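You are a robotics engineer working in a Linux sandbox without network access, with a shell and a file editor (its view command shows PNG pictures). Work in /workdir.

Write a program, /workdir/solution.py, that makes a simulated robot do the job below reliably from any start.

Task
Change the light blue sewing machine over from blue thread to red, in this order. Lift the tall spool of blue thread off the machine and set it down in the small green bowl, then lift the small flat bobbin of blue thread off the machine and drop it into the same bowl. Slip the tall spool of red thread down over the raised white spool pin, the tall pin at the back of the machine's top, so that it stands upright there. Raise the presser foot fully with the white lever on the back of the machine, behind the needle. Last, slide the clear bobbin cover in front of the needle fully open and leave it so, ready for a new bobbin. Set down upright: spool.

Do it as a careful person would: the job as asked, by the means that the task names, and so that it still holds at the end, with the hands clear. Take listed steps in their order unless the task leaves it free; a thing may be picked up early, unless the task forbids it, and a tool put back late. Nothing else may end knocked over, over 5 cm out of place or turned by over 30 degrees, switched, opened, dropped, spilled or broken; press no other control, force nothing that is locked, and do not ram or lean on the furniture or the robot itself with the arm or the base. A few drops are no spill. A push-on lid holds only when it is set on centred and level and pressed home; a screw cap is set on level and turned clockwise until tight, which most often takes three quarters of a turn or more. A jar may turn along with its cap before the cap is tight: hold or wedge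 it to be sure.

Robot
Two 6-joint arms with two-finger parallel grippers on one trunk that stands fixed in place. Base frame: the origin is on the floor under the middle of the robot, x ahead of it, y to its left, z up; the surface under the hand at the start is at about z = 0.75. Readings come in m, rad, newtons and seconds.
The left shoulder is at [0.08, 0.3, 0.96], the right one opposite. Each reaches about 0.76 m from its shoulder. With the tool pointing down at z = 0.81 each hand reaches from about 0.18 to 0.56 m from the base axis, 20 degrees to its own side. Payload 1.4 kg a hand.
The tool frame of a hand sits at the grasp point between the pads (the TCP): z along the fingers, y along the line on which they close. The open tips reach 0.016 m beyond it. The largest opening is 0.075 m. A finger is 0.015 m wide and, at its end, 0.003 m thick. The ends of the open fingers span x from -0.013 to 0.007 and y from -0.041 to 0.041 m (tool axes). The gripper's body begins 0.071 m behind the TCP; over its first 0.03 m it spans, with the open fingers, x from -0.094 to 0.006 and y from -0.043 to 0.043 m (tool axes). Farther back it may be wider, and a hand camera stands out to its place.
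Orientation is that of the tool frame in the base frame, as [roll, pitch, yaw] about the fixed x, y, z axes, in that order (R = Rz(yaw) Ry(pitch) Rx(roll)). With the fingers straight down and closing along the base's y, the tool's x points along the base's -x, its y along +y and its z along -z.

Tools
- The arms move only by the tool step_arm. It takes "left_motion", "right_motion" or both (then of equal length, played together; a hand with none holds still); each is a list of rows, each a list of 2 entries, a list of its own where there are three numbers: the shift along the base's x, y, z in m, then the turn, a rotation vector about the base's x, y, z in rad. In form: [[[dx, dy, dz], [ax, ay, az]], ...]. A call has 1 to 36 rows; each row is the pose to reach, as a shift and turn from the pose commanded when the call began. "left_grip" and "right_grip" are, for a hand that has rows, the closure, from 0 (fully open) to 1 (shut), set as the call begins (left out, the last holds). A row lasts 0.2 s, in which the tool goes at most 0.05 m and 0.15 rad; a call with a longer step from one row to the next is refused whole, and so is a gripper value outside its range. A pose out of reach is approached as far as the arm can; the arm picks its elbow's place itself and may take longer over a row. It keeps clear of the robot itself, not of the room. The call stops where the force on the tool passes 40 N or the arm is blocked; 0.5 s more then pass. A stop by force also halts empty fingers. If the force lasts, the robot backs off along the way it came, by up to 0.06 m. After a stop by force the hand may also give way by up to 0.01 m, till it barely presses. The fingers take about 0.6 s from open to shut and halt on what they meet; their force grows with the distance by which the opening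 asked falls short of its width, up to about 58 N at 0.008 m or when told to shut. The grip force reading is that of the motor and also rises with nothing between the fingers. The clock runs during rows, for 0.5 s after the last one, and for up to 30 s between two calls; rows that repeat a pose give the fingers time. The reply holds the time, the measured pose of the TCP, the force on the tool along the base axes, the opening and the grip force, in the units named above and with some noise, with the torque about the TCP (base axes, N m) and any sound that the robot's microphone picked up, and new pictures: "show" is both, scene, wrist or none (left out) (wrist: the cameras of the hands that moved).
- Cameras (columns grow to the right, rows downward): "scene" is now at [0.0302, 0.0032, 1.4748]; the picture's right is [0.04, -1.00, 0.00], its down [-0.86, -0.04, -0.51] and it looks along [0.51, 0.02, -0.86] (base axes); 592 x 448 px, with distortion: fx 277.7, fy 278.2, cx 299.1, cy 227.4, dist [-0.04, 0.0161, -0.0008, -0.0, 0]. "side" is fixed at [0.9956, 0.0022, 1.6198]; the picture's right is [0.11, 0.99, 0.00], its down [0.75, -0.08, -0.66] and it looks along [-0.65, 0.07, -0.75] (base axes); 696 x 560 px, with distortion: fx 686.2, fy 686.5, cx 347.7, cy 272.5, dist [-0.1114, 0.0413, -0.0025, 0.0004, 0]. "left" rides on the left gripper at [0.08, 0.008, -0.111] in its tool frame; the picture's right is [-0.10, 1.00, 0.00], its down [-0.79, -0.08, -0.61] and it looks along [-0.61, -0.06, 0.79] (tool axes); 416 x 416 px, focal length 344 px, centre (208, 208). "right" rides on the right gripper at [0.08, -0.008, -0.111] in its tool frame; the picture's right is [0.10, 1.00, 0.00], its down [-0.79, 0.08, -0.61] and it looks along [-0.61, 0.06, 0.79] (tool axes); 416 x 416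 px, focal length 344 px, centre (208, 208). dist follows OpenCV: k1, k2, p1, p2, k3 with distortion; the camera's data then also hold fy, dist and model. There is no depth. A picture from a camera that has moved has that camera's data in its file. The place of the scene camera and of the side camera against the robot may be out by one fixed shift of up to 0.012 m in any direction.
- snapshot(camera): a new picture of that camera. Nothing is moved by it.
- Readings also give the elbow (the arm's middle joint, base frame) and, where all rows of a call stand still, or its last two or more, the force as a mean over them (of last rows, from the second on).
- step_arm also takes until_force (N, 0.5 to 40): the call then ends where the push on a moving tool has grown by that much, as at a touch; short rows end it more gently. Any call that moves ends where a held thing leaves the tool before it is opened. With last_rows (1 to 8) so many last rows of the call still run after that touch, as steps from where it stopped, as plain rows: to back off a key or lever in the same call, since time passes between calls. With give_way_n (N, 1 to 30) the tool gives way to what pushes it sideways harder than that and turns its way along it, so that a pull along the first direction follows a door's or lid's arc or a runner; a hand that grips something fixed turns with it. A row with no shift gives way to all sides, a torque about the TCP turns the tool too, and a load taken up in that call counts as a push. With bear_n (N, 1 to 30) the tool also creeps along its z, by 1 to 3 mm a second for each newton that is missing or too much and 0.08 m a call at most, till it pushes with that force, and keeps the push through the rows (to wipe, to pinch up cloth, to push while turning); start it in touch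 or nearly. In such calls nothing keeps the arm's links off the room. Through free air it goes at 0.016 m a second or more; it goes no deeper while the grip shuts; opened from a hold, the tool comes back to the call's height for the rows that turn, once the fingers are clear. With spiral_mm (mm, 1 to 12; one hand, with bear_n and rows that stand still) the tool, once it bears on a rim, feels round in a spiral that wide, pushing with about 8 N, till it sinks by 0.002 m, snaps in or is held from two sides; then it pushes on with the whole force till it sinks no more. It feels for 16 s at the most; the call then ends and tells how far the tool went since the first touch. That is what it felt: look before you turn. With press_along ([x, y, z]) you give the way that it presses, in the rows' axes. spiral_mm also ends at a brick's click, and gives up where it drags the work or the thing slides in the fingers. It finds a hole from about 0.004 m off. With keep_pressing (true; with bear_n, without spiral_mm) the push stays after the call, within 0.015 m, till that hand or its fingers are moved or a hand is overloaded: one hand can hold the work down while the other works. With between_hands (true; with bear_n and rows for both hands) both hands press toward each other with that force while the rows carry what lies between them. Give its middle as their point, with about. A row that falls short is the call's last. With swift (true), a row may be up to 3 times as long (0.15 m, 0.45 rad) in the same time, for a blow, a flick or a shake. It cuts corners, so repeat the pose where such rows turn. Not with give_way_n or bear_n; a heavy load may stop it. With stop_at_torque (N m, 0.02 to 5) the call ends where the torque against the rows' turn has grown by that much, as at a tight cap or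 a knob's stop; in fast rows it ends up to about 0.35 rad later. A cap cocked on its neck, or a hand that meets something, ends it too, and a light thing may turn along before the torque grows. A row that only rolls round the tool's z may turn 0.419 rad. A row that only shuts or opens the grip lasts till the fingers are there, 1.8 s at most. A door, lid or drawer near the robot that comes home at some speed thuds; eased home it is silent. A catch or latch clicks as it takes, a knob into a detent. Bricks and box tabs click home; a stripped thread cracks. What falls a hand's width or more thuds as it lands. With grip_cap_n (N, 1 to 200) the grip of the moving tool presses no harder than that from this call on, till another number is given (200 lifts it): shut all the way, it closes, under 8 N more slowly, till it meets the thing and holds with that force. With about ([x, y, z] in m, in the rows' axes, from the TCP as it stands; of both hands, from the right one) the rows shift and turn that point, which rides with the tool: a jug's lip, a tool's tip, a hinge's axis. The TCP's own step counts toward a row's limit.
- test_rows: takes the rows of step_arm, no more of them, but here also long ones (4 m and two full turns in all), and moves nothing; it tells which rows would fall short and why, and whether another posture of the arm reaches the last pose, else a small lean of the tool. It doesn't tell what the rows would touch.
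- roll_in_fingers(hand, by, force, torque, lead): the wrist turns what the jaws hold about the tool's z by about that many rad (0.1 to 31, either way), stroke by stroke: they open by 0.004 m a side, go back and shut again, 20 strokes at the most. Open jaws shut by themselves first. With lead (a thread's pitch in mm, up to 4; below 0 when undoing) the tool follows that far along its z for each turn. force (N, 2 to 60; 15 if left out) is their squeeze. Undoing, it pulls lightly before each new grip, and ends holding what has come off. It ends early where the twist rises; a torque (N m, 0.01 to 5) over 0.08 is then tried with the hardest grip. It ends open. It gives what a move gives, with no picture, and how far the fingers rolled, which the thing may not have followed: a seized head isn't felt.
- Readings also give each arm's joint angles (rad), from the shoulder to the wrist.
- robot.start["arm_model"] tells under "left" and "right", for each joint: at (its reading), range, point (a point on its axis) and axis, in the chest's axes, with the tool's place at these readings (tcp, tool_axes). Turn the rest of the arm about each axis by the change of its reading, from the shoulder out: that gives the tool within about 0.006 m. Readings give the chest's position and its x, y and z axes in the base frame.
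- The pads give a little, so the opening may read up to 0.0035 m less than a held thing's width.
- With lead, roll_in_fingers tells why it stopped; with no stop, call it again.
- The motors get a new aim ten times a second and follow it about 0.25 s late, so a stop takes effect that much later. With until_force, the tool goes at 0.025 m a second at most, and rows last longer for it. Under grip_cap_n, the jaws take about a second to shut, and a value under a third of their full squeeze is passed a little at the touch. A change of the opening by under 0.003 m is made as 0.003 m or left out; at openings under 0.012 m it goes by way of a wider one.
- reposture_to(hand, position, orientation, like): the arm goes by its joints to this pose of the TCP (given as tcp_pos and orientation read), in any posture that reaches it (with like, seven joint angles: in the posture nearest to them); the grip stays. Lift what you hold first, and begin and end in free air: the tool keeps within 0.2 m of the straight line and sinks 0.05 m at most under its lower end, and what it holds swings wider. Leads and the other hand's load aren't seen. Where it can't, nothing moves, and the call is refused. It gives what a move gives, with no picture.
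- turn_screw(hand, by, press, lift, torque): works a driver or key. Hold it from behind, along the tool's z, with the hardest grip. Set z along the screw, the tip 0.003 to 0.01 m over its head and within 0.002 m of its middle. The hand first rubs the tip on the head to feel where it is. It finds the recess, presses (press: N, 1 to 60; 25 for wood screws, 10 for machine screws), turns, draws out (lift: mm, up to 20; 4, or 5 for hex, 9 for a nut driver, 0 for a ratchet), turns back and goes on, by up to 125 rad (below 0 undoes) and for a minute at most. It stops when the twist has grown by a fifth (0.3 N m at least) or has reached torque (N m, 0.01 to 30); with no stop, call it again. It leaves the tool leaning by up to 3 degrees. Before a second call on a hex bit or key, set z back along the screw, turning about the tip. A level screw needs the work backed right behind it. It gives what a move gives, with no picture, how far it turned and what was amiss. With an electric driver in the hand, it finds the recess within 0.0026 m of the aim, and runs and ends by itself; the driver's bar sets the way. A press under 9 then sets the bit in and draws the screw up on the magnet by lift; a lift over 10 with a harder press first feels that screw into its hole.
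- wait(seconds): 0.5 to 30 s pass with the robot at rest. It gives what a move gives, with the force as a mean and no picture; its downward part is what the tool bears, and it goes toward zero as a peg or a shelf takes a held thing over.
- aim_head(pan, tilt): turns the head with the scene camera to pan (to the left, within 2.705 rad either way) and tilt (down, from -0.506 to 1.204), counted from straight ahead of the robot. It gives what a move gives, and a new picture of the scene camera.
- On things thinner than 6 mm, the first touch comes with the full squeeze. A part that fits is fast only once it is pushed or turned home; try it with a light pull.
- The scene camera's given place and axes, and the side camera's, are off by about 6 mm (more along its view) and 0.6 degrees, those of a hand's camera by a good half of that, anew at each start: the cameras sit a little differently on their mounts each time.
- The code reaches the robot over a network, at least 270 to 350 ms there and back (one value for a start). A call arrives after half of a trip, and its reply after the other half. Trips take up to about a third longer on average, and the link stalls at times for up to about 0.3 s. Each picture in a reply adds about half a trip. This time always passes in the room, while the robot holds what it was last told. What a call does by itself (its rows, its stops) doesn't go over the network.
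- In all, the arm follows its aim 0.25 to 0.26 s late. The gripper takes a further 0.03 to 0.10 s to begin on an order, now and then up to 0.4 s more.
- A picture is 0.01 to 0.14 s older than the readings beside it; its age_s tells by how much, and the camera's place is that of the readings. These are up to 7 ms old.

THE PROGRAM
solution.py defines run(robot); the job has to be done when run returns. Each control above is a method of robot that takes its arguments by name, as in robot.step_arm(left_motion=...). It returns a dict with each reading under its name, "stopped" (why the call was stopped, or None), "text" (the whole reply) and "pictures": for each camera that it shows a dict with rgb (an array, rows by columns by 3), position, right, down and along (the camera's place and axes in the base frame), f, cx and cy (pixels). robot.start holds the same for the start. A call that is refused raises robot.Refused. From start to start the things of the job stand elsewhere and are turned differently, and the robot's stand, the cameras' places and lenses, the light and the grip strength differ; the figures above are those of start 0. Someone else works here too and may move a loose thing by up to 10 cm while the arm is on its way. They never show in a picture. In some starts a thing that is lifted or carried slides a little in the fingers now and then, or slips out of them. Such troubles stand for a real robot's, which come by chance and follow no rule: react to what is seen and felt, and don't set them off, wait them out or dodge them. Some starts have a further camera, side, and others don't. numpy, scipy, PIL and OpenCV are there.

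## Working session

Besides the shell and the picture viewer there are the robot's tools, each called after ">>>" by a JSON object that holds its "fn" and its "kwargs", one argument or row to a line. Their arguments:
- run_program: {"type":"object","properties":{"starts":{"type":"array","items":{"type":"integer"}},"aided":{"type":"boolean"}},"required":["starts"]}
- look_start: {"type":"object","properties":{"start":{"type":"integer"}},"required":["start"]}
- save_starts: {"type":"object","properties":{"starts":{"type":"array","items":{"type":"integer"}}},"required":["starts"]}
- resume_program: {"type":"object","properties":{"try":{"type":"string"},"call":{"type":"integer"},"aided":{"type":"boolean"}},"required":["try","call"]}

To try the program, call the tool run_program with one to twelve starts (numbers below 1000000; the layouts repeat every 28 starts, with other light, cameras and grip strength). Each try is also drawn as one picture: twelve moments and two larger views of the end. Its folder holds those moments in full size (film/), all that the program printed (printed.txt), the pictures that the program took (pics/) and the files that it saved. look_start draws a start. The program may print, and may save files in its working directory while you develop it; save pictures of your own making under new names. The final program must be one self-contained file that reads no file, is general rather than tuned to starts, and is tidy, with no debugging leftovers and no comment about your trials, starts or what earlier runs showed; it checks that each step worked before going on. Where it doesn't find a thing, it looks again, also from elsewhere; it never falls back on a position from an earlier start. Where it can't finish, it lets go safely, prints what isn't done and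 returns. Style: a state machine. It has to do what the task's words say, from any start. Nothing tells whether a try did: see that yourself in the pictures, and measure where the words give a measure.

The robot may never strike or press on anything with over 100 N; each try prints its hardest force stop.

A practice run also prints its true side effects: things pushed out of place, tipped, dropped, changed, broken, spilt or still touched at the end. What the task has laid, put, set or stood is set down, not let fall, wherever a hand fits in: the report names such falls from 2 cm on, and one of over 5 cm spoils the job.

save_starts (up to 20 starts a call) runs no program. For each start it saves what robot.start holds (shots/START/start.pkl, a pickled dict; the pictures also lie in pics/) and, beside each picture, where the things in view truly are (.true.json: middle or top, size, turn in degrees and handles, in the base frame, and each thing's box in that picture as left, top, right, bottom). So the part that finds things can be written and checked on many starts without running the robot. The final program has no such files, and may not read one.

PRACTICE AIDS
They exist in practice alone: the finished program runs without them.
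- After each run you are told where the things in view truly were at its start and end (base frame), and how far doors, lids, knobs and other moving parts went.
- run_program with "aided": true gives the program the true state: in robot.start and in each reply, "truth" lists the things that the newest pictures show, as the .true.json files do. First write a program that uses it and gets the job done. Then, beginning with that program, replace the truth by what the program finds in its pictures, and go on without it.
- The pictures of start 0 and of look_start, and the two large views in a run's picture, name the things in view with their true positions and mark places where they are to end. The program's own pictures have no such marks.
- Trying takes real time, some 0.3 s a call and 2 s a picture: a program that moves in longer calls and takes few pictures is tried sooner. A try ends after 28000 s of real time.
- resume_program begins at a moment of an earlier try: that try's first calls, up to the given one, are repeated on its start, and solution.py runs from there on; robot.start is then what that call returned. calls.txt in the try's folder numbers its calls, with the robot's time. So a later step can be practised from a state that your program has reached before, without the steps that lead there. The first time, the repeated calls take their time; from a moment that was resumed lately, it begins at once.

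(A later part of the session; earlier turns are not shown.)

```bash
cd /workdir && sed -n 1020,1480p solution.py
```

```text
        if self.load and not self.spans(self.load):
            lost, self.load = self.load, None
            raise Trouble(f'the {lost.name} slipped out of the fingers')
        return reply

    def _play(self, commands):
        """Send the commanded poses in rows that are short enough. Tells whether nothing stopped the arm."""
        rows = [self.command]
        for command in commands:
            count = self._rows_for(rows[-1], command, 45 * MM, 0.14)
            rows += list(between(rows[-1], command, np.arange(1, count + 1) / count))
        return not any(self._send(np.array(rows[i:i + 36]))['stopped'] for i in range(1, len(rows), 36))

    @staticmethod
    def _rows_for(A, B, shift, turn):
        step = difference(A, B)
        return int(max(length(step[:3]) / shift, length(step[3:]) / turn)) + 1

    def follow(self, postures, afresh=False):
        """Go through the postures, one a row, leading each joint by its lag. Tells whether nothing stopped the arm."""
        postures = self._unhurried(postures)
        lag = self.chain.solve(self.command, self.q, limited=False)[0] - self.q
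        lag = np.clip(lag, -self.LAG, self.LAG) if afresh else lag
        leads = []
        for step in np.diff(np.r_[[self.q], postures], axis=0):
            way = np.sign(step) * (np.abs(step) > 3e-4)
            ahead = np.maximum(way * lag, -self.LAG)
            lag = np.where(way, way * np.maximum(ahead, np.minimum(ahead + 2 * np.abs(step), self.LAG)), lag)
            leads.append(lag)
        came_from = postures[np.abs(postures[:, 0] - postures[-1, 0]) > 3 * self.PLAY[0]]
        self.q = came_from[-1] if len(came_from) else self.q
        return self._play(self.chain.forward(postures + leads)[0][[*range(len(leads)), -1]])

    def _unhurried(self, postures):
        """The same way with rows put in wherever the links would not settle as fast as the motors move."""
        if self.calibration is None:
            return postures
        way = np.r_[[self.q], postures]
        counts = np.abs(np.diff(self.calibration.deflection(way), axis=0)).max(1) // self.SETTLING + 1
        return np.concatenate([np.linspace(a, b, int(n) + 1)[1:] for a, b, n in zip(way, postures, counts)])

    def sweep(self, start, end):
        """Postures on the joints' straight way, a row apart."""
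        tools = self.chain.forward(np.linspace(start, end, 5))[0]
        steps = difference(tools[1:], tools[:-1])
        count = int(4 * max(length(steps[:, :3]).max() / (32 * MM), length(steps[:, 3:]).max() / 0.11)) + 1
        return np.linspace(start, end, count + 1)[1:]

    def settle(self, goal):
        """Shake the joints free of their friction, ever more gently, so that they come to rest at a posture nearby."""
        if self._play(self.chain.forward(goal + self.SHAKE)[0]):
            self.q, self.command = self.motors, between(self.command, self.reading, [0.6])[0]

    def travel(self, goal, margin=25 * MM):
        """Go to a posture, round whatever is in the way."""
        for _ in range(3):
            stops = [self.q, *self._route(goal, margin), goal]
            way = [self.sweep(a, b) for a, b in zip(stops, stops[1:]) if length(a - b) > 1e-6]
            if not way or self.follow(np.concatenate(way), afresh=True):
                return
        raise Trouble(f'the {self.side} arm is stopped on its way')

    def park(self):
        if np.abs(self.q - self.parked).max() > 0.05:
            if self.room:
                self.travel(self.parked)
            else:
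                self.follow(self.sweep(self.q, self.parked))

    def go(self, target, margin=20 * MM):
        """Travel to a pose in free air and come to rest there."""
        goal = self.posture_for(target)
        self.travel(goal, margin)
        self.settle(goal)

    def glide(self, target, step=8 * MM, afresh=False):
        """Go straight to a pose, by `step` a row, as far as the arm reaches."""
        for _ in range(2):
            count = self._rows_for(self.tool, target, step, step / 0.15)
            way = between(self.tool, target, np.arange(1, count + 1) / count)
            postures = self.calibration.solve(way, self.q)[0]
            postures = postures[self.calibration.slack(postures) > -0.08]
            if not len(postures) or self.follow(postures, afresh):
                return
        raise Trouble(f'the {self.side} hand is stopped')

    def lower(self, target, within):
        """Come down on a pose from above, until the hand is within that height of it or bears on something."""
        height = np.inf
        for _ in range(4):
            last, height = height, (place(self.tool) - place(target))[2]
            if height < within or last - height < 0.5 * MM:
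                break
            self.glide(target, 3 * MM)
        return (place(self.tool) - place(target))[2]

    def dip_way(self, point):
        """How a point on the hand moves, for each metre that it sinks, when the shoulder alone lowers the arm."""
        moved = apply(self.calibration.tool(self.q + 1e-3 * self.SHOULDER), point) - apply(self.tool, point)
        return moved / -moved[2], 1e-3 / -moved[2]

    def dip(self, point, depth):
        """Lower a point on the hand by the shoulder alone; the other joints stay where their friction holds them."""
        height = apply(self.tool, point)[2] - depth
        for _ in range(3):
            depth = apply(self.tool, point)[2] - height
            if depth > 1.5 * MM:
                steps = np.linspace(0, depth, int(depth / (2.5 * MM)) + 2)[1:]
                self.follow(self.q + np.outer(steps * self.dip_way(point)[1], self.SHOULDER))

    def sink(self, target):
        """Take the load toward a pose within the arm's own plane; the joints that would swing it aside stay at rest."""
        foot, weights = self.tool @ self.held, np.repeat([1, 0.03], 3)
        moves = difference(self.calibration.tool(self.q + 1e-3 * self.PLANAR) @ self.held, foot) / 1e-3
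        step = np.linalg.lstsq((moves * weights).T, difference(target, foot) * weights, rcond=None)[0] @ self.PLANAR
        self.follow(self.q + np.outer(np.linspace(0.25, 1, 4), step))

    def shove(self, shift, step=4 * MM):
        """Shift the command, whether the hand can follow or not: the soft joints turn what it lacks into a push."""
        count = int(length(shift) / step) + 1
        shift = axes(self.calibration.base).T @ shift
        return self._play(shifted(self.command, np.outer(np.r_[np.arange(1, count + 1) / count, 1], shift)))

    def push(self, shift, spare):
        """Move the hand against whatever resists, with the command running ahead by no more than `spare`."""
        way, goal, left = unit(shift), place(self.tool) + shift, length(shift) + spare
        while left > MM and (goal - place(self.tool)) @ way > 0:
            step = min(max((goal - place(self.tool)) @ way, 4 * MM), left)
            self.shove(step * way)
            left -= step

    def set_gap(self, gap, **options):
        closure = float(np.clip(1 - gap / self.OPEN, 0, 1))
        self._send(self.command[None], **{f'{self.side}_grip': closure}, **options)

    def spans(self, thing):
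        """Whether the fingers stand as far apart as the thing is wide."""
        return -5 * MM < self.gap - 2 * thing.radius < 4 * MM

    def let_go(self, gap):
        self.load = None
        self.set_gap(gap)

    # ------------------------------------------------------------ planning

    def posture_for(self, target):
        for start in (self.q, self.chain.rest):
            q, reached = self.calibration.solve(target, start)
            if reached:
                return q
        raise Trouble(f'the place is out of the {self.side} arm\'s reach')

    def _balls(self, q, gaps):
        centres, radii = hand_balls(gaps, self.camera)
        links, link_radii = arm_balls(self.calibration.joints(q))
        return np.concatenate([apply(self.calibration.tool(q), centres), links], -2), np.r_[radii, link_radii]

    def _bulk(self, q):
        """Centres and radii of a few balls that hold the forearm and the hand with room to spare."""
        links, radii = arm_balls(self.calibration.joints(q))
        hand = apply(self.calibration.tool(q), [mm(0, 0, -15), mm(-40, 0, -85), mm(-40, 0, -150), place(self.camera)])
        return np.concatenate([links, hand], -2), np.r_[radii + 10 * MM, mm(50, 70, 50, 30)]

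    def clearances(self, q):
        """At each posture, the least distance of the arm and its load from each solid and from the other arm."""
        centres, radii = self._balls(q, [self.gap])
        if self.load:
            axis = np.outer([0.2, 0.5, 0.8], 2 * self.load.middle)
            centres = np.concatenate([centres, apply(self.calibration.tool(q) @ self.held, axis)], -2)
            radii = np.r_[radii, np.full(3, 1.1 * self.load.radius)]
        (mine, my_radii), (others, other_radii) = self._bulk(q), self.other._bulk(self.other.q)
        apart = (length(mine[..., None, :] - others) - other_radii - my_radii[:, None]).min((-1, -2))
        return np.concatenate([self.room.clearances(centres, radii), apart[..., None]], -1)

    def is_cramped(self):
        return self.room.clearances(*self._balls(self.q, [self.gap]), ['clutter']).min() < 15 * MM

    def rate(self, tools, gaps, ignore=(), margin=3 * MM):
        """The cost of working through each row of tool poses; infinite where the arm cannot reach or does not fit."""
        cost = np.full(tools.shape[:-3], np.inf)
        wrists, cameras = apply(tools, mm(0, 0, -185)), place(tools @ self.camera)
        left = np.array(((length(wrists - self.shoulder) < self.SPAN) & (cameras[..., 2] > 0)).all(-1))
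        if left.any():
            q, reached = self.calibration.solve(tools[left], self.chain.rest)
            left[left], q = reached.all(-1), q[reached.all(-1)]
        if left.any():
            clear = np.concatenate([self.room.clearances(*self._balls(some, gaps), (*ignore, 'clutter')).min((-1, -2))
                                    for some in np.array_split(q, len(q) // 100 + 1)])
            tight = 0.15 / (self.calibration.slack(q).min(-1) + 0.02) + 2.5 / np.maximum(clear / margin - 0.6, 0.4)
            cost[left] = np.where(clear > margin, tight, np.inf)
        return cost

    def _is_free(self, start, end, margin):
        """Whether the joints' straight way keeps `margin` clear of each solid, or as clear as its ends do."""
        tools = self.chain.forward(np.array([start, end]))[0]
        way = np.linspace(start, end, self._rows_for(*tools, 12 * MM, 0.06) + 2)
        clear = self.clearances(way)
        gone = np.r_[0, np.cumsum(length(np.diff(place(self.chain.forward(way)[0]), axis=0)))][:, None]
        eased = np.minimum(clear[0] + 0.15 * gone, clear[-1] + 0.15 * (gone[-1] - gone))
        return np.all(clear >= np.minimum(margin, eased - 2 * MM))

    def _route(self, goal, margin):
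        """Postures to go by: none if the way is free, or else the cheapest of some raised and drawn-back ones."""
        if self._is_free(self.q, goal, margin):
            return []
        vias = []
        for end, q in zip(self.calibration.tool(np.array([self.q, goal])), (self.q, goal)):
            rise, retreat, aside = grid((0, 40, 100, 180, 280), (0, 50, 120, 200), (-80, 0, 80)) * MM
            backward = -unit((end[:3, 2] - 0.3 * end[:3, 0]) * [1, 1, 0])
            shifts = np.outer(rise, UP) + np.outer(retreat, backward) + np.outer(aside, np.cross(UP, backward))
            postures, reached = self.calibration.solve(shifted(end, shifts), q)
            postures = np.r_[postures[reached], [self.parked]]
            vias.append([q] + list(postures[self.clearances(postures).min(-1) > margin]))
        cost = lambda *way: length(np.diff(way, axis=0) * [2, 2, 1.5, 1, 1, 0.5]).sum()
        known = {}

        def is_free(a, b):
            key = a.tobytes() + b.tobytes()
            if key not in known:
                known[key] = self._is_free(a, b, margin)
            return known[key]
        for a, b in sorted(itertools.product(*vias), key=lambda via: cost(self.q, *via, goal)):
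            if len(known) < 500 and is_free(self.q, a) and is_free(b, goal) and is_free(a, b):
                return [a, b]
        raise Trouble(f'the {self.side} arm finds no free way')

    # ------------------------------------------------------------ looking

    def picture(self, beside_other=False):
        """A picture taken at rest, without the hand itself and, if asked, without the other hand."""
        view = View(self._send(self.command[None], show='wrist')['pictures'][self.side])
        view.camera = self.tool @ self.camera
        for hull in hand_hulls(self.gap):
            view.hide(apply(self.tool, hull), 2)
        for hull in hand_hulls(self.other.gap) + [camera_hull(self.other.camera)] if beside_other else ():
            view.hide(apply(self.other.tool, hull), 4)
        return view

    def correct(self, view):
        """Fit the machine in a picture just taken and, if the fit is good, learn from it."""
        doubt = carried(2 * self.calibration.doubt(self.q) + spread(0.7, 0.15), self.tool)
        fit = Fit(view, MACHINE, inv(view.camera), doubt)
        if fit.count >= 40 and fit.share > 0.55:
            tool = inv(self.camera @ fit.pose)
            noise = np.linalg.inv(fit.information + np.linalg.inv(spread(50, 10)))
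            self.calibration.learn(self.q, tool, carried(noise, inv(tool)))
            view.camera, view.anchored = self.tool @ self.camera, True

    def look(self, beside_other=False):
        view = self.picture(beside_other)
        self.correct(view)
        return view

    def face(self, point, heading, elevation, distance, margin=30 * MM, below=10, roll=0):
        """Bring the camera as near as it can to this view of a point, `below` degrees under the picture's middle."""
        swing, rise, farther = grid(range(-60, 61, 10), range(-21, 31, 7), (-40, 0, 40, 90, 150, 230))
        drawn_back = pose(-np.outer(distance + farther * MM, UP))
        sights = hand_pose(point, heading + swing, elevation + rise, roll) @ drawn_back
        tools = sights @ turned(90) @ turned(-below, ALONG) @ inv(self.camera)
        cost = (swing / 15) ** 2 + (rise / 10) ** 2 + (farther / 50) ** 2
        cost += self.rate(tools[:, None], [self.gap], ('plate', 'mast'), margin)
        if not MACHINE.solid(point):
            cost[MACHINE.hides(np.tile(point, (len(cost), 1)), place(sights))] = np.inf
        for best in np.argsort(cost)[:np.isfinite(cost).sum()]:
            if self.clearances(self.posture_for(tools[best])).min() > 25 * MM:
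                return self.go(tools[best], 25 * MM)
        raise Trouble(f'the {self.side} arm finds no place to look from')

    def bearing(self, point):
        return heading_of(point - self.shoulder)

    def calibrate(self):
        """Look at the machine from several sides, from far off at first. Tells whether enough of the views served."""
        outward = np.sign(self.bearing(MIDDLE) + (20 if self.side == 'right' else -20))
        for swing, elevation, distance, roll in ((5, 28, 420, 0), (35, 18, 340, 12), (-10, 35, 340, -12),
                                                 (15, 8, 300, 0), (25, 30, 400, 0), (0, 15, 380, 8)):
            count = len(self.calibration.postures)
            if count < 4:
                self.face(MIDDLE, self.bearing(MIDDLE) + outward * swing, elevation, distance * MM,
                          (90, 55, 45, 40)[count] * MM, 3, roll)
                self.look()
        return len(self.calibration.postures) >= 3


# ---------------------------------------------------------------- finding things

TABLE_HEIGHT = 0.75


def find_machine(view):
    """The machine's pose in the base frame from a picture of the scene camera, or None."""
    inside = grid(range(-205, 60, 26), (-72, -30, 12), (55, 140, 175, 230)).T * MM
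    inside = inside[MACHINE.solid(inside) == MACHINE.IN_BODY]
    tint = np.sqrt(view.tint('light blue')) * view.clear
    x, y, yaw = grid(np.arange(0.3, 0.95, 0.02), np.arange(-0.6, 0.7, 0.02), range(0, 360, 15))
    guesses = pose(np.c_[x, y, np.full(len(x), TABLE_HEIGHT)]) @ turned(yaw)
    scores = np.concatenate([view.at(tint, view.project(apply(inv(view.camera) @ some, inside))).mean(1)
                             for some in np.array_split(guesses, 20)])
    fits = []
    for _ in range(24):
        best = scores.argmax()
        scores[(np.hypot(x - x[best], y - y[best]) < 0.035) & (yaw == yaw[best])] = 0
        fits.append(Fit(view, MACHINE, inv(view.camera) @ guesses[best], spread([15, 12, 7], [0.6, 0.6, 5])))
    fit = max(fits, key=lambda fit: fit.merit)
    return view.camera @ fit.pose if fit.count > 30 and fit.share > 0.55 else None


def spot(view, thing, floor=0.0):
    """Places where the thing would explain a patch of its colour, as (how well, pose); the best comes first.

    It may rest on the machine's top or, beside the machine, at the height `floor`.
    """
    tinted = cv2.morphologyEx(np.uint8(view.tint(thing.colour) > 0.5), cv2.MORPH_CLOSE, np.ones((3, 3))) & view.clear
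    eye, found = place(view.camera), []
    for contour in cv2.findContours(tinted, cv2.RETR_EXTERNAL, cv2.CHAIN_APPROX_SIMPLE)[0]:
        patch = cv2.convexHull(np.float32(contour + grid((-.5, .5), (-.5, .5)).T).reshape(-1, 2))
        area = cv2.contourArea(patch)
        if area < 16:
            continue
        options = []
        for height, rest in itertools.product((floor, TOP), thing.rests):
            middle, aim = apply(rest, thing.middle), centroid(patch)
            for _ in range(2):
                ray = axes(view.camera) @ view.rays(aim)[0]
                reach = (height + middle[2] - eye[2]) / ray[2]
                foot = shifted(rest, eye + reach * ray - middle)
                points = apply(inv(view.camera) @ foot, thing.patch(apply(inv(foot), eye)))
                if not 0.06 < reach < 1.5 or len(points) < 6:
                    break
                drawn = cv2.convexHull(np.float32(view.project(points)))
                if not 0.3 < cv2.contourArea(drawn) / area < 4:
                    break
                aim = aim + centroid(patch) - centroid(drawn)
            else:
                middle = apply(foot, thing.middle)
                beneath = np.r_[middle[:2], 30 * MM if height == floor else TOP - 6 * MM]
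                on_machine = MACHINE.solid(beneath) != MACHINE.AIR
                if on_machine == (height == TOP) and not MACHINE.hides(middle[None], eye)[0]:
                    shared = cv2.intersectConvexConvex(patch, drawn)[0]
                    options.append((shared / (area + cv2.contourArea(drawn) - shared) - 0.05 * is_lying(rest), foot))
        if options:
            found.append(max(options, key=lambda option: option[0]))
    return sorted(found, key=lambda option: -option[0])


def pin_tip(view, doubt):
    """Where the picture shows the spool pin's tip. The pin mirrors the machine's blue, unless it is brightly lit."""
    def fit(shape, aside, doubt):
        return Fit(view, shape, inv(view.camera) @ shifted(PIN, aside), spread([doubt, doubt, 1.2], [0.2, 0.2, 0.01]))

    def merit(fit):
        aside = (place(view.camera @ fit.pose) - place(PIN)) @ across
        return fit.share * (1.6 if fit.shape is BLUISH_PIN else 1) - (aside / (9 * MM)) ** 2
    across = unit(np.cross(UP, place(PIN) - place(view.camera)))
    plain = [fit(PLAIN_PIN, share * doubt * MM * across, 0.3) for share in np.linspace(-1.3, 1.3, 9)]
    best = max(fit(BLUISH_PIN, 0, doubt), *plain, key=merit)
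    return apply(view.camera @ best.pose if best.share > 0.35 else PIN, PIN_TIP - place(PIN))


def centred(view, foot):
    """A spool's pose, set midway between the thread's two sides. A sheen makes its side seem to lie farther in."""
    across = unit(np.cross(UP, apply(inv(foot), place(view.camera))))
    aside, heights = np.arange(0, 16, 0.1), np.arange(6, 20)
    reach, sheen = np.zeros(2), np.zeros(2)
    for side, way in enumerate((across, -across)):
        pixels = view.project(apply(inv(view.camera) @ foot, (aside[:, None] * way + heights[:, None, None] * UP) * MM))
        rows = view.is_clear(pixels).all(1) | (heights < 10)
        colours = gaussian_filter1d(view.colours(pixels)[rows].mean(0), 4, axis=0)
        edge = (np.gradient(colours @ COLOUR_MIX[LESS_RED]) * (aside > 8.5)).argmax()
        whiteness = colours[:edge - 19, 1] / (colours[:edge - 19, 0] + 10)
        reach[side], sheen[side] = aside[edge], max(whiteness[-1] - whiteness.min() - 0.12, 0.01)
    reach += np.clip(23.5 - reach.sum(), 0, 2) * sheen / sheen.sum()
    return foot @ pose((reach[0] - reach[1]) / 2 * MM * across)


def area_beside(view, bowl, spool):
    """The area that something other than the spool covers on the bowl's green floor."""
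    def mask(foot, radius, *heights):
        points = apply(inv(view.camera) @ foot, np.concatenate([radius * fan(UP, 5) + z * UP for z in heights]) * MM)
        return cv2.fillConvexPoly(np.zeros_like(view.clear), cv2.convexHull(np.int32(np.rint(view.project(points)))), 1)
    mouth = mask(bowl, 54, 46) & view.clear
    green = np.log(cv2.GaussianBlur(view.rgb, (0, 0), 1) + 10) @ [-0.5, 1, -0.5]
    covered = mouth & mask(bowl, 36, 7, 18) & ~mask(spool, 14.5, 0, 44) & (green < np.median(green[mouth > 0]) - 0.06)
    pixel = length(place(bowl) - place(view.camera)) / view.focal[0]
    return cv2.morphologyEx(covered, cv2.MORPH_OPEN, np.ones((3, 3))).sum() * pixel ** 2


def contrast(view, part, T):
    """How well a moving part at the pose T stands out from its surroundings, in the same way on all of its sides."""
    T = inv(view.camera) @ T
    _, points, out, _ = part.shape.edges(place(inv(T)))
    pixels = view.project(apply(T, points))
    normals = unit(view.project(apply(T, points + 0.1 * MM * out)) - pixels)
    if view.is_clear(pixels + 2 * normals).mean() < 0.8:
        return 0.0
    across = np.array([-2.2, -1.2, 1.5, 2.5])[:, None] * normals[:, None, None]
    colours = np.log(view.colours(pixels[:, None, None] + grid((-.7, 0, .7), (-.7, 0, .7)).T[:, None] + across) + 20)
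    rise = np.clip((colours[:, :, 2:].mean(2) - colours[:, :, :2].mean(2)) @ COLOUR_MIX[part.mixes].T, -0.1, 0.1)
    sides = np.rint((heading_of(normals) - np.median(heading_of(normals) % 90)) / 90) % 4
    by_side = np.array([rise[sides == side].mean(0) for side in np.unique(sides)])
    return (by_side.mean(0) + by_side.min(0)).max()


def opening(view, part):
    """How far a moving part is open, as a share of its travel, or None if the picture does not tell."""
    shares = np.linspace(0, 1.1, 34)
    scores = np.array([contrast(view, part, part.shut @ twist_pose(share * part.travel)) for share in shares])
    share = shares[scores > scores.max() - 0.005].mean()
    rival = scores[np.abs(shares - share) > 0.15].max()
    return share if scores.max() > max(0.11, 1.5 * rival) else None


def centroid(polygon):
    moments = cv2.moments(polygon)
    return np.array([moments['m10'], moments['m01']]) / moments['m00']


def is_lying(foot):
    return abs(foot[2, 2]) < 0.8


def behind_machine(view):
    return lambda points: MACHINE.hides(apply(view.camera, points) - 1.5 * MM * UP, place(view.camera))


def recognise(view, thing, foot, doubt):
    """The pose of a thing that rests within about `doubt` mm of `foot`, or None if it does not show there."""
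    lean = [6, 6, 0.1] if is_lying(foot) else [1, 1, 0.1]
    shift = axes(foot).T @ spread([doubt, doubt, 1.5], 0)[:3, :3] @ axes(foot)
    covariance = spread(0, lean)
    covariance[:3, :3] = shift
    fit = Fit(view, thing.shape, inv(view.camera) @ foot, carried(covariance, pose(thing.middle)), behind_machine(view))
    if fit.count < 12 or fit.share < 0.55:
        return None
    seen = view.camera @ fit.pose
    sight = apply(seen, thing.middle) - place(view.camera)
    by_size = (0.2 * MM / thing.radius) ** -2        # blur makes the distance of a small thing doubtful
    by_guess = sight / mm(doubt, doubt, 1.5) ** 2
    seen = shifted(seen, sight * (by_guess @ (place(foot) - place(seen))) / (by_guess @ sight + by_size))
    return seen if is_lying(foot) else pose(place(seen))


# ---------------------------------------------------------------- choosing how to hold a reel

Way = namedtuple('Way', 'cost tool')
REST_SPOTS = pose([mm(x, y, 236) for x, y in ((-52, -8), (-80, -8), (-98, -35), (-135, -40), (-165, -40))])
TABLE_SPOTS = pose([mm(x, y, 0) for x, y in ((-60, 90), (-170, 90), (-200, -150), (-20, -160))])


def lift_at(foot):
    """How far a reel has to rise to be free of the place where it rests."""
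    on_top = place(foot)[2] > TOP - 10 * MM and length(place(foot) - place(PIN)) > 15 * MM
    return (30 if on_top else 60) * MM * UP


def before(tool):
    """Where the open hand stands before it reaches in for a grip, and after it has let go."""
    return shifted(tool @ pose(mm(0, 0, -42)), 6 * MM * UP)


def rate_stops(arm, reel, tools, lift, margin):
```

```bash
cd /workdir && sed -n 1480,1760p solution.py
```

```text
def rate_stops(arm, reel, tools, lift, margin):
    """The cost of coming to each tool pose, or leaving it, both with the reel and with the open hand."""
    stations = np.stack([before(tools), tools, shifted(tools, lift)], -3)
    return arm.rate(stations, [reel.opening, 2 * reel.radius], [reel.name], margin)


def ways(arm, reel, feet, grips):
    """For each grip, the best way for the arm to take the reel from one of the poses `feet` or to leave it there."""
    tools = feet @ grips[:, None]
    cost = rate_stops(arm, reel, tools, lift_at(feet[0]), (1.2 if reel is BOBBIN else 2.5) * MM)
    return Way(cost.min(1), tools[np.arange(len(grips)), cost.argmin(1)])


def drop_ways(arm, floor, grips):
    """The best way to let the bobbin fall in the bowl, beside its middle. It may be tilted, so any grip will do."""
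    heading, pitch, swing, height = grid(range(0, 360, 30), (20, 35, 50, 62), (0, 70, -70), (24, 38, 54))
    spots = place(floor) - 35 * MM * level(heading + swing) + np.outer(height * MM, UP)
    tools = hand_pose(spots, heading, pitch) @ pose(mm(0, 0, -8))
    cost = rate_stops(arm, BOBBIN, tools, lift_at(floor), 3 * MM) + (height - 24) / 15 + ((pitch - 55) / 20) ** 2
    best = np.full(len(grips), cost.argmin())
    return Way(cost[best], tools[best])


def alike(reel, foot):
    """The poses in which a reel fills the same space."""
    over = pose(2 * reel.middle) @ turned(180, ALONG)
    return np.concatenate([foot @ reel.spins, foot @ over @ reel.spins]) if is_lying(foot) else foot @ reel.spins


# ---------------------------------------------------------------- the job

class State(Enum):
    """Each state is carried out by the Job's method of the same name, which returns the next one."""
    (SURVEY, NEXT_STEP, FIND, GRASP, CARRY, STAND_ON_TOP, STAND_IN_BOWL, DROP_IN_BOWL, CHECK_BOWL, AIM_AT_PIN,
     SLIP_ON_PIN, RAISE_FOOT, OPEN_COVER, RECOVER, GIVE_UP, CLEAR_HANDS, END) = range(17)


Step = namedtuple('Step', 'words start reel delivery')
STEPS = (Step('find the sewing machine', State.SURVEY, None, None),
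         Step('stand the blue spool in the bowl', State.FIND, BLUE_SPOOL, State.STAND_IN_BOWL),
         Step('drop the blue bobbin into the bowl', State.FIND, BOBBIN, State.DROP_IN_BOWL),
         Step('slip the red spool over the spool pin', State.FIND, RED_SPOOL, State.AIM_AT_PIN),
         Step('raise the presser foot', State.RAISE_FOOT, None, None),
         Step('slide the bobbin cover open', State.OPEN_COVER, None, None))


class Job:
    PATIENCE = 12                                    # so often a state may be entered for one step
    HOVER = 16 * MM                                  # the spool's height over the pin while it is being aimed
    SAG = 9                                          # by so many degrees the wrist yields when the fingertips press

    def __init__(self, robot):
        self.robot = robot
        self.arms = [Arm(robot, side) for side in ('left', 'right')]
        self.arm = self.arms[0]                      # the one at work
        self.room = self.base = None
        self.places = {}
        self.clearance = self.HOVER                  # the spool's height over the pin, as last seen
        self.cover = 0.0                             # how far it is open
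        self.to_do = list(STEPS)
        self.visits = Counter()                      # by state and step
        self.cameras = [camera for camera in ('scene', 'side') if camera in robot.start['pictures']]
        self.outlooks = itertools.cycle([(name, None) for name in self.cameras] + [('scene', 0.35), ('scene', -0.35)])
        self.side_views = itertools.cycle([(85, 8), (65, 14), (100, 2)])

    def run(self):
        state = State.NEXT_STEP
        while state is not State.END:
            self.visits[state, len(self.to_do)] += 1
            if self.visits[state, len(self.to_do)] > self.PATIENCE:
                state = State.GIVE_UP
            try:
                state = getattr(self, state.name.lower())()
            except (Trouble, self.robot.Refused, np.linalg.LinAlgError) as trouble:
                print(f'{state.name}: {trouble}')
                state = {State.GIVE_UP: State.CLEAR_HANDS, State.CLEAR_HANDS: State.END}.get(state, State.RECOVER)
        for step in self.to_do:
            print(f'Not done: {step.words}.')

    @property
    def reel(self):
        return self.to_do[0].reel

    def step_done(self):
        print(f'Done: {self.to_do.pop(0).words}.')
        return State.NEXT_STEP

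    def use(self, arm):
        arm.other.park()
        self.arm = arm

    def note(self, thing, foot):
        """Remember where a thing rests; a spool that stands in the bowl has moved along with it."""
        if thing is BOWL and self.reel is BOBBIN and self.in_bowl(self.places[BLUE_SPOOL]):
            self.note(BLUE_SPOOL, shifted(self.places[BLUE_SPOOL], place(foot) - place(self.places[BOWL])))
        self.places[thing], self.room.solids[thing.name] = foot, thing.solid(foot)

    # ------------------------------------------------------------ searching

    def look(self):
        view = self.arm.look()
        view.hide(grid(*THREAD_GUIDE).T * MM, 0)
        if self.reel is BOBBIN:
            view.hide(apply(PIN, grid((-2.4, 2.4), (-2.4, 2.4), (0, 44)).T * MM), 1)
        return view

    def overview(self, camera):
        """A picture from a camera that does not ride on a hand, with the arms out of its way."""
        for arm in self.arms:
            arm.park()
        return View(self.robot.snapshot(camera=camera)['pictures'][camera])

    def look_at(self, point, swing=0, elevation=40, distance=230 * MM):
        """A picture of a point by the arm at work or, if the other one is much nearer to it, by that one."""
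        def effort(arm):
            return length(point - arm.shoulder) - 0.15 * (arm is self.arm) - bool(arm.load)
        for arm in sorted(self.arms, key=effort):
            try:
                self.use(arm)
                arm.face(point, arm.bearing(point) + swing, elevation, distance, below=20 if arm.load else 10)
                if not arm.load and arm.gap < 0.9 * arm.OPEN:
                    arm.set_gap(arm.OPEN)
                return self.look()
            except Trouble as trouble:
                print(trouble)

    def wide_views(self):
        for camera in self.cameras:
            view = self.overview(camera)
            view.camera = self.base @ view.camera
            yield view
        for point in ((30, 110, 0), (-180, 110, 0), (-80, -30, 236), (-320, -40, 0), (-150, -190, 0), (50, -200, 0)):
            view = self.look_at(mm(*point), elevation=45, distance=0.36)
            if view:
                yield view

    def guesses(self, thing):
        """Places near the machine where the thing may be."""
        if thing in self.places:
            yield self.places[thing]
        for view in self.wide_views():
            likely = [foot for score, foot in spot(view, thing) if score > 0.25 and length(place(foot) - MIDDLE) < 0.5]
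            yield from likely[:2]

    def sight(self, view, thing, guess, doubt):
        """The pose of the thing as the picture shows it at or near the guess, or None."""
        foot = recognise(view, thing, guess, doubt)
        floor = BOWL_FLOOR if thing is not BOWL and self.in_bowl(guess) else 0.0
        for score, other in spot(view, thing, floor) if foot is None else ():
            if foot is None and score > 0.5 and length(place(other) - place(guess)) < 0.15:
                foot = recognise(view, thing, other, 5)
        return foot

    def locate(self, thing):
        for guess in self.guesses(thing):
            view = self.look_at(apply(guess, thing.middle), distance=(280 if thing is BOWL else 220) * MM)
            foot = self.sight(view, thing, guess, 7) if view else None
            if foot is not None:
                seats = [seat for seat in (PIN, WINDER) if length(place(seat) - place(foot)) < 5 * MM]
                return self.note(thing, seats[0] if seats and not is_lying(foot) else foot)
        raise Trouble(f'the {thing.name} is nowhere to be seen')

    def confirm(self, view, thing, doubt, must_show=True):
        """The thing's pose from a closer picture; it has to be still about where it was."""
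        last = self.places[thing]
        foot = self.sight(view, thing, last, doubt)
        if foot is not None:
            self.note(thing, foot)
        elif not must_show or not view.shows(apply(last, 2 * thing.middle)):
            return last
        if foot is None or length(place(foot) - place(last)) > 3 * doubt * MM or foot[:3, 2] @ last[:3, 2] < 0.9:
            raise Trouble(f'the {thing.name} is not where it was')
        return foot

    def opening_of(self, part, point, angles):
        """How far a moving part is open, by the first picture that shows it; `point` is given in the part's frame."""
        for swing, elevation in angles:
            view = self.look_at(apply(part.shut, point), swing, elevation, 200 * MM)
            share = opening(view, part) if view else None
            if share is not None:
                return share
        return 0.0

    def in_bowl(self, foot):
        return BOWL in self.places and length(place(foot) - place(self.places[BOWL])) < 50 * MM

    # ------------------------------------------------------------ planning

    @property
    def destination(self):
        return PIN if self.reel is RED_SPOOL else shifted(self.places[BOWL], BOWL_FLOOR * UP)

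    def ways_to(self, spot, arm, grips):
        if self.reel is BOBBIN and self.in_bowl(spot):
            return drop_ways(arm, spot, grips)
        return ways(arm, self.reel, spot @ self.reel.spins, grips)

    def way_to(self, spot):
        """The best way to bring the load, as it is held, to a spot."""
        cost, tool = self.ways_to(spot, self.arm, inv(self.arm.held)[None])
        return Way(cost[0], tool[0])

    def costs(self, spot, so_far):
        """Adds to a table of costs, by arm and grip, what it takes to leave the reel on a spot."""
        total = so_far.copy()
        for arm, cost in zip(self.arms, total):
            cost[np.isfinite(cost)] += self.ways_to(spot, arm, self.reel.grips[np.isfinite(cost)]).cost
        return total

    def detours(self):
        """For each rest spot, each arm and each grip: the cost of standing the reel there and delivering it afresh."""
        stand = np.array([self.costs(spot, np.zeros((2, len(self.reel.grips)))) for spot in REST_SPOTS])
        deliver = self.costs(self.destination, np.where(np.isfinite(stand).any(0), self.reel.insecurity, np.inf))
        return stand, (stand + deliver).min((1, 2))

    # ------------------------------------------------------------ handling

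    def feel_hold(self, view):
        """Measure how the load sits in the fingers: it lies midway between the pads, but may have slid down there."""
        arm = self.arm
        axis = arm.taken[:3, 2]
        guess = pose(place(arm.taken) * [1, 0, 1]) @ turned(np.degrees(np.arctan2(axis[0], axis[2])), BACK)
        fit = Fit(view, self.reel.shape, inv(arm.camera) @ guess, spread([1, 0.25, 5], [0.35, 0.4, 0.1]))
        if fit.count >= 10 and fit.share > 0.5:
            arm.held = arm.camera @ fit.pose

    def upright(self, spot, tool):
        """The tool pose nearest to `tool` at which the load stands upright on the spot."""
        return pose(place(spot)) @ turned(heading_of((tool @ self.arm.held)[:3, 0])) @ inv(self.arm.held)

    def release(self, foot):
        arm = self.arm
        arm.let_go(self.reel.opening)
        self.note(self.reel, foot)
        arm.glide(before(arm.tool), 6 * MM, afresh=True)

    def set_down(self, spot, tool):
        tool = self.upright(spot, tool)
        self.arm.glide(shifted(tool, 8 * MM * UP))
        if self.arm.lower(shifted(tool, -1.5 * MM * UP), 2.5 * MM) > 12 * MM:
            raise Trouble(f'the {self.reel.name} does not get down')
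        self.release(pose(np.r_[place(self.arm.tool @ self.arm.held)[:2], place(spot)[2]]))

    def put_on(self, spots, onward):
        """Stand the load on the spot that costs least, together with what follows from there."""
        options = [self.way_to(spot) for spot in spots]
        cost = np.array([way.cost for way in options]) + onward
        if np.isinf(cost.min()):
            raise Trouble(f'there is no place to stand the {self.reel.name}')
        spot, tool = spots[cost.argmin()], options[cost.argmin()].tool
        self.arm.go(shifted(tool, lift_at(spot)), 12 * MM)
        self.feel_hold(self.look())
        self.set_down(spot, tool)

    def way_into_bowl(self):
        cost, tool = self.way_to(self.destination)
        if np.isinf(cost):
            raise Trouble('the hand does not fit into the bowl')
        return tool

    def hover_over_bowl(self):
        """Bring the load over the bowl and look at both once more; returns the tool pose for letting go."""
        tool = self.way_into_bowl()
        self.arm.go(shifted(tool, 60 * MM * UP))
        view = self.look()
        self.feel_hold(view)
        if view.shows(apply(self.places[BOWL], BOWL.height * UP)):
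            from_bowl = inv(self.places[BOWL]) @ tool
            return self.confirm(view, BOWL, 2.5) @ from_bowl
        self.locate(BOWL)
        tool = self.way_into_bowl()
        self.arm.go(shifted(tool, 60 * MM * UP))
        return tool

    def lean(self):
        return np.degrees(np.arccos(min((self.arm.tool @ self.arm.held)[2, 2], 1)))

    def watch_hold(self, view):
        """The load's pose as the other hand's camera shows it."""
        doubt = carried(spread([3, 3, 1.5], [0.5, 0.7, 0.1]), pose(self.reel.middle))
        fit = Fit(view, self.reel.shape, inv(view.camera) @ self.arm.tool @ self.arm.held, doubt)
```

```bash
cd /workdir && sed -n 1760,1994p solution.py
```

```text
        fit = Fit(view, self.reel.shape, inv(view.camera) @ self.arm.tool @ self.arm.held, doubt)
        if fit.share < 0.5:
            raise Trouble("the other hand's camera does not make out the spool")
        return centred(view, view.camera @ fit.pose)

    def offset_from_pin(self):
        """Where the load's foot is from the pin's tip. Each hand camera tells it well across its line of sight."""
        arm = self.arm
        own, other = arm.look(), arm.other.look(beside_other=True)
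        self.feel_hold(own)
        watched = self.watch_hold(other)
        weights, total = np.zeros((3, 3)), np.zeros(3)
        for view, foot, doubt in ((own, arm.tool @ arm.held, 2.0), (other, watched, 0.3 if other.anchored else 2.0)):
            tip = pin_tip(view, doubt)
            sight = unit(tip - place(view.camera))
            weight = np.eye(3) - 0.98 * np.outer(sight, sight)
            weights, total = weights + weight, total + weight @ (place(foot) - tip)
        return np.linalg.solve(weights, total)

    def miss_of_pin(self):
        """The load's height over the pin's tip, and by how much it would miss the tip if the shoulder lowered it."""
        offset = self.offset_from_pin()
        return offset[2], offset + offset[2] * self.arm.dip_way(place(self.arm.held))[0]

    def bring_fingertips(self, stations, awkward, touched):
        """Shut the hand that best works through one row of the stations, take it to the first, and return the row."""
        cost = np.array([arm.rate(stations, [0], [touched], 6 * MM) for arm in self.arms]) + awkward
        if np.isinf(cost.min()):
            raise Trouble('no hand gets there')
        side, row = np.unravel_index(cost.argmin(), cost.shape)
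        self.use(self.arms[side])
        self.arm.set_gap(0)
        self.arm.go(stations[row, 0], 15 * MM)
        self.arm.look()
        return stations[row]

    # ------------------------------------------------------------ states

    def next_step(self):
        return self.to_do[0].start if self.to_do else State.CLEAR_HANDS

    def survey(self):
        camera, pan = next(self.outlooks)
        if pan:
            self.robot.aim_head(pan=pan, tilt=0.9)
        machine = find_machine(self.overview(camera))
        if machine is None:
            raise Trouble('the machine is not in the picture')
        self.base = inv(machine)
        self.room = Room(self.base)
        self.note(BLUE_SPOOL, PIN)
        self.note(BOBBIN, WINDER)
        for arm, other in (self.arms, self.arms[::-1]):
            arm.move_in(self.room, self.base, other)
        for arm in self.arms[::-1]:
            self.use(arm)
            if not arm.calibrate():
                raise Trouble(f'the {arm.side} camera does not make out the machine')
        return self.step_done()

    def find(self):
        reel = self.reel
        if reel is not RED_SPOOL and BOWL not in self.places:
            self.locate(BOWL)
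        self.locate(reel)
        foot = self.places[reel]
        there = foot is PIN if reel is RED_SPOOL else self.in_bowl(foot)
        return self.step_done() if there and (reel is BOBBIN or not is_lying(foot)) else State.GRASP

    def grasp(self):
        reel, foot = self.reel, self.places[self.reel]
        takes = [ways(arm, reel, alike(reel, foot), reel.grips) for arm in self.arms]
        take = np.array([way.cost for way in takes]) + reel.insecurity
        cost = self.costs(self.destination, take)
        if cost.min() > 7:
            stand, onward = self.detours()
            cost = np.minimum(cost, take + (stand + onward[:, None, None]).min(0))
        if np.isinf(cost.min()):
            raise Trouble(f'no hand can take the {reel.name} where it is')
        side, grip = np.unravel_index(cost.argmin(), cost.shape)
        arm, hold = self.arms[side], inv(foot) @ takes[side].tool[grip]
        self.use(arm)
        arm.go(before(foot @ hold), 15 * MM)
        arm.set_gap(reel.opening)
        foot = self.confirm(self.look(), reel, 4)
        for _ in range(3):
            arm.glide(foot @ hold, 6 * MM)
            foot = self.confirm(self.look(), reel, 2.5, must_show=False)
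            if length(place(inv(foot) @ arm.tool) - place(hold)) < 2 * MM:
                break
        arm.set_gap(0, grip_cap_n=25)
        if not arm.spans(reel):
            arm.set_gap(reel.opening)
            raise Trouble(f'the fingers missed the {reel.name}')
        arm.load = reel
        arm.held = arm.taken = inv(arm.tool) @ foot @ hold @ inv(reel.grips[grip])
        del self.room.solids[reel.name]
        arm.glide(shifted(arm.tool, lift_at(foot)), 4 * MM)
        return State.CARRY

    def carry(self):
        self.feel_hold(self.look())
        return self.to_do[0].delivery if np.isfinite(self.way_to(self.destination).cost) else State.STAND_ON_TOP

    def stand_on_top(self):
        self.put_on(REST_SPOTS, self.detours()[1])
        return State.FIND

    def stand_in_bowl(self):
        tool = self.hover_over_bowl()
        self.set_down(shifted(self.places[BOWL], BOWL_FLOOR * UP), tool)
        return State.FIND

    def drop_in_bowl(self):
        self.arm.glide(self.hover_over_bowl())
        self.release(self.places[BOWL])
        return State.CHECK_BOWL

    def check_bowl(self):
        for swing, elevation in ((0, 58), (45, 45), (-45, 45), (0, 35)):
            view = self.look_at(apply(self.places[BOWL], BOWL.middle), swing, elevation)
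            spool = self.sight(view, BLUE_SPOOL, self.places[BLUE_SPOOL], 5) if view else None
            if spool is not None and area_beside(view, self.places[BOWL], spool) > 100 * MM ** 2:
                self.note(BLUE_SPOOL, spool)
                self.step_done()
                self.to_do[:0] = [step for step in STEPS if step.reel is BLUE_SPOOL and is_lying(spool)]
                return State.NEXT_STEP
        return State.FIND

    def aim_at_pin(self):
        arm, helper = self.arm, self.arm.other
        seated = self.way_to(PIN).tool
        arm.go(self.upright(pose(PIN_TIP + self.HOVER * UP), seated), 15 * MM)
        swing, elevation = next(self.side_views)
        heading = heading_of(seated[:3, 2]) + (swing if helper.side == 'right' else -swing)
        helper.face(PIN_TIP, heading, elevation, 210 * MM, 20 * MM)
        way = arm.dip_way(place(arm.held))[0]
        aim = self.upright(pose(PIN_TIP - self.HOVER * way), seated)
        for attempt in range(18):
            arm.settle(arm.posture_for(aim))
            height, miss = self.miss_of_pin()
            allowed = (0.7 + 0.025 * attempt) * MM
            if length(miss) < allowed and self.lean() < 2.5:
                arm.dip(place(arm.held), height - 6 * MM)
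                self.clearance, miss = self.miss_of_pin()
                if length(miss) < allowed:
                    return State.SLIP_ON_PIN
            better = -max(0.9 / (attempt + 1), 0.35) * miss + 0.3 * (height - self.HOVER) * way
            aim = self.upright(shifted(aim @ arm.held, better), aim)
        raise Trouble('the spool does not come to rest over the pin')

    def slip_on_pin(self):
        arm = self.arm
        arm.dip(place(arm.held), self.clearance + 3 * MM)
        offset = self.offset_from_pin()
        if length(offset[:2]) > 2 * MM:
            raise Trouble('the spool missed the pin')
        seat = place(arm.tool @ arm.held) - offset + place(PIN) - PIN_TIP
        for _ in range(10):
            foot = arm.tool @ arm.held
            height = (place(foot) - seat)[2]
            if height < 11 * MM:
                break
            arm.sink(pose(seat + max(height - 8 * MM, 8 * MM) * UP) @ turned(heading_of(foot[:3, 0])))
        else:
            raise Trouble('the spool does not get down on the pin')
        self.release(PIN)
        return State.FIND

    def raise_foot(self):
        heading, pitch, roll = grid(range(-140, -39, 10), range(-12, 25, 6), (-90, 90))
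        under = hand_pose(apply(LEVER.shut, mm(0, 32, -41)), heading, pitch, roll) @ pose(mm(0, 0, -5))
        stations = np.stack([under @ pose(mm(0, 0, -35)), under, shifted(under, 50 * MM * UP)], 1)
        awkward = (pitch / 15) ** 2 + ((heading + 90) / 40) ** 2
        outside, under, raised = self.bring_fingertips(stations, awkward, 'lever')
        self.arm.glide(under)
        self.look()
        self.arm.glide(raised, 4 * MM)
        self.arm.shove(8 * MM * UP)
        self.arm.glide(shifted(under, 25 * MM * UP), afresh=True)
        self.arm.glide(shifted(outside, 25 * MM * UP))
        if self.opening_of(LEVER, mm(0, 30, 5), ((0, 0), (-25, 10), (20, 20))) < 0.94:
            raise Trouble('the presser foot is not fully up')
        return self.step_done()

    def open_cover(self):
        """The cover lies flush with the bed: the fingertips press on it and draw it along by friction."""
        def tip_at(point, sag=0):
            return hand_pose(point, heading, pitch - sag, roll) @ pose(-FINGERTIP)
        heading, pitch, roll = grid(range(-20, 131, 10), range(16, 50, 4), (0, -20, 20, -40, 40, -60, 60, -75, 75))
        start = place(COVER.shut) + mm(-5, 13, 0) + self.cover * COVER.travel[:3]
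        end = place(COVER.shut) + mm(-5, 10, 0) + COVER.travel[:3]
        stations = np.stack([tip_at(start + mm(0, -28, 20)), tip_at(start + 8 * MM * UP), tip_at(start + 3 * MM * BACK),
                             tip_at(start, self.SAG), tip_at(end + mm(0, -12, -4), self.SAG)], 1)
        camera_low = np.maximum(48 * MM - place(stations[:, -1] @ self.arm.camera)[:, 2], 0) / (8 * MM)
        awkward = ((pitch - 26) / 20) ** 2 + ((heading - 80) / 60) ** 2 + np.abs(roll) / 20 + camera_low ** 2
        over = self.bring_fingertips(stations, awkward, 'bed')[1]
        arm = self.arm
        arm.glide(over)
        arm.glide(shifted(over, -12 * MM * UP), 3 * MM)
        press = 42 * MM * arm.dip_way(FINGERTIP)[0]
        arm.shove(press)
        arm.push((1.05 - self.cover) * COVER.travel[:3], 24 * MM)
        arm.shove(20 * MM * UP - press)
        arm.glide(shifted(arm.tool, mm(0, -25, 20)), afresh=True)
        self.cover = self.opening_of(COVER, COVER.travel[:3], ((30, 30), (0, 25), (50, 40)))
        if self.cover < 0.96:
            raise Trouble('the cover is not fully open')
        return self.step_done()

    def recover(self):
        arm = self.arm
        if self.room and arm.calibration and arm.is_cramped():
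            arm.glide(shifted(arm.tool, 45 * MM * UP) if arm.load else before(arm.tool), 5 * MM, afresh=True)
        if not arm.load:
            return State.NEXT_STEP
        if self.reel is not RED_SPOOL:
            self.locate(BOWL)
        needs_new_grip = self.visits[State.RECOVER, len(self.to_do)] % 3 == 0
        return State.STAND_ON_TOP if needs_new_grip else State.CARRY

    def give_up(self):
        if self.arm.load:
            spots = np.r_[REST_SPOTS, TABLE_SPOTS]
            self.put_on(spots, np.zeros(len(spots)))
        return State.CLEAR_HANDS

    def clear_hands(self):
        for arm in (self.arm, self.arm.other):
            arm.park()
        return State.END


def run(robot):
    Job(robot).run()
```

```bash
cd /workdir && cp solution.py good044.py && md5sum solution.py
```

```text
96d835df5067890c4fcf3136570e44f1  solution.py
```

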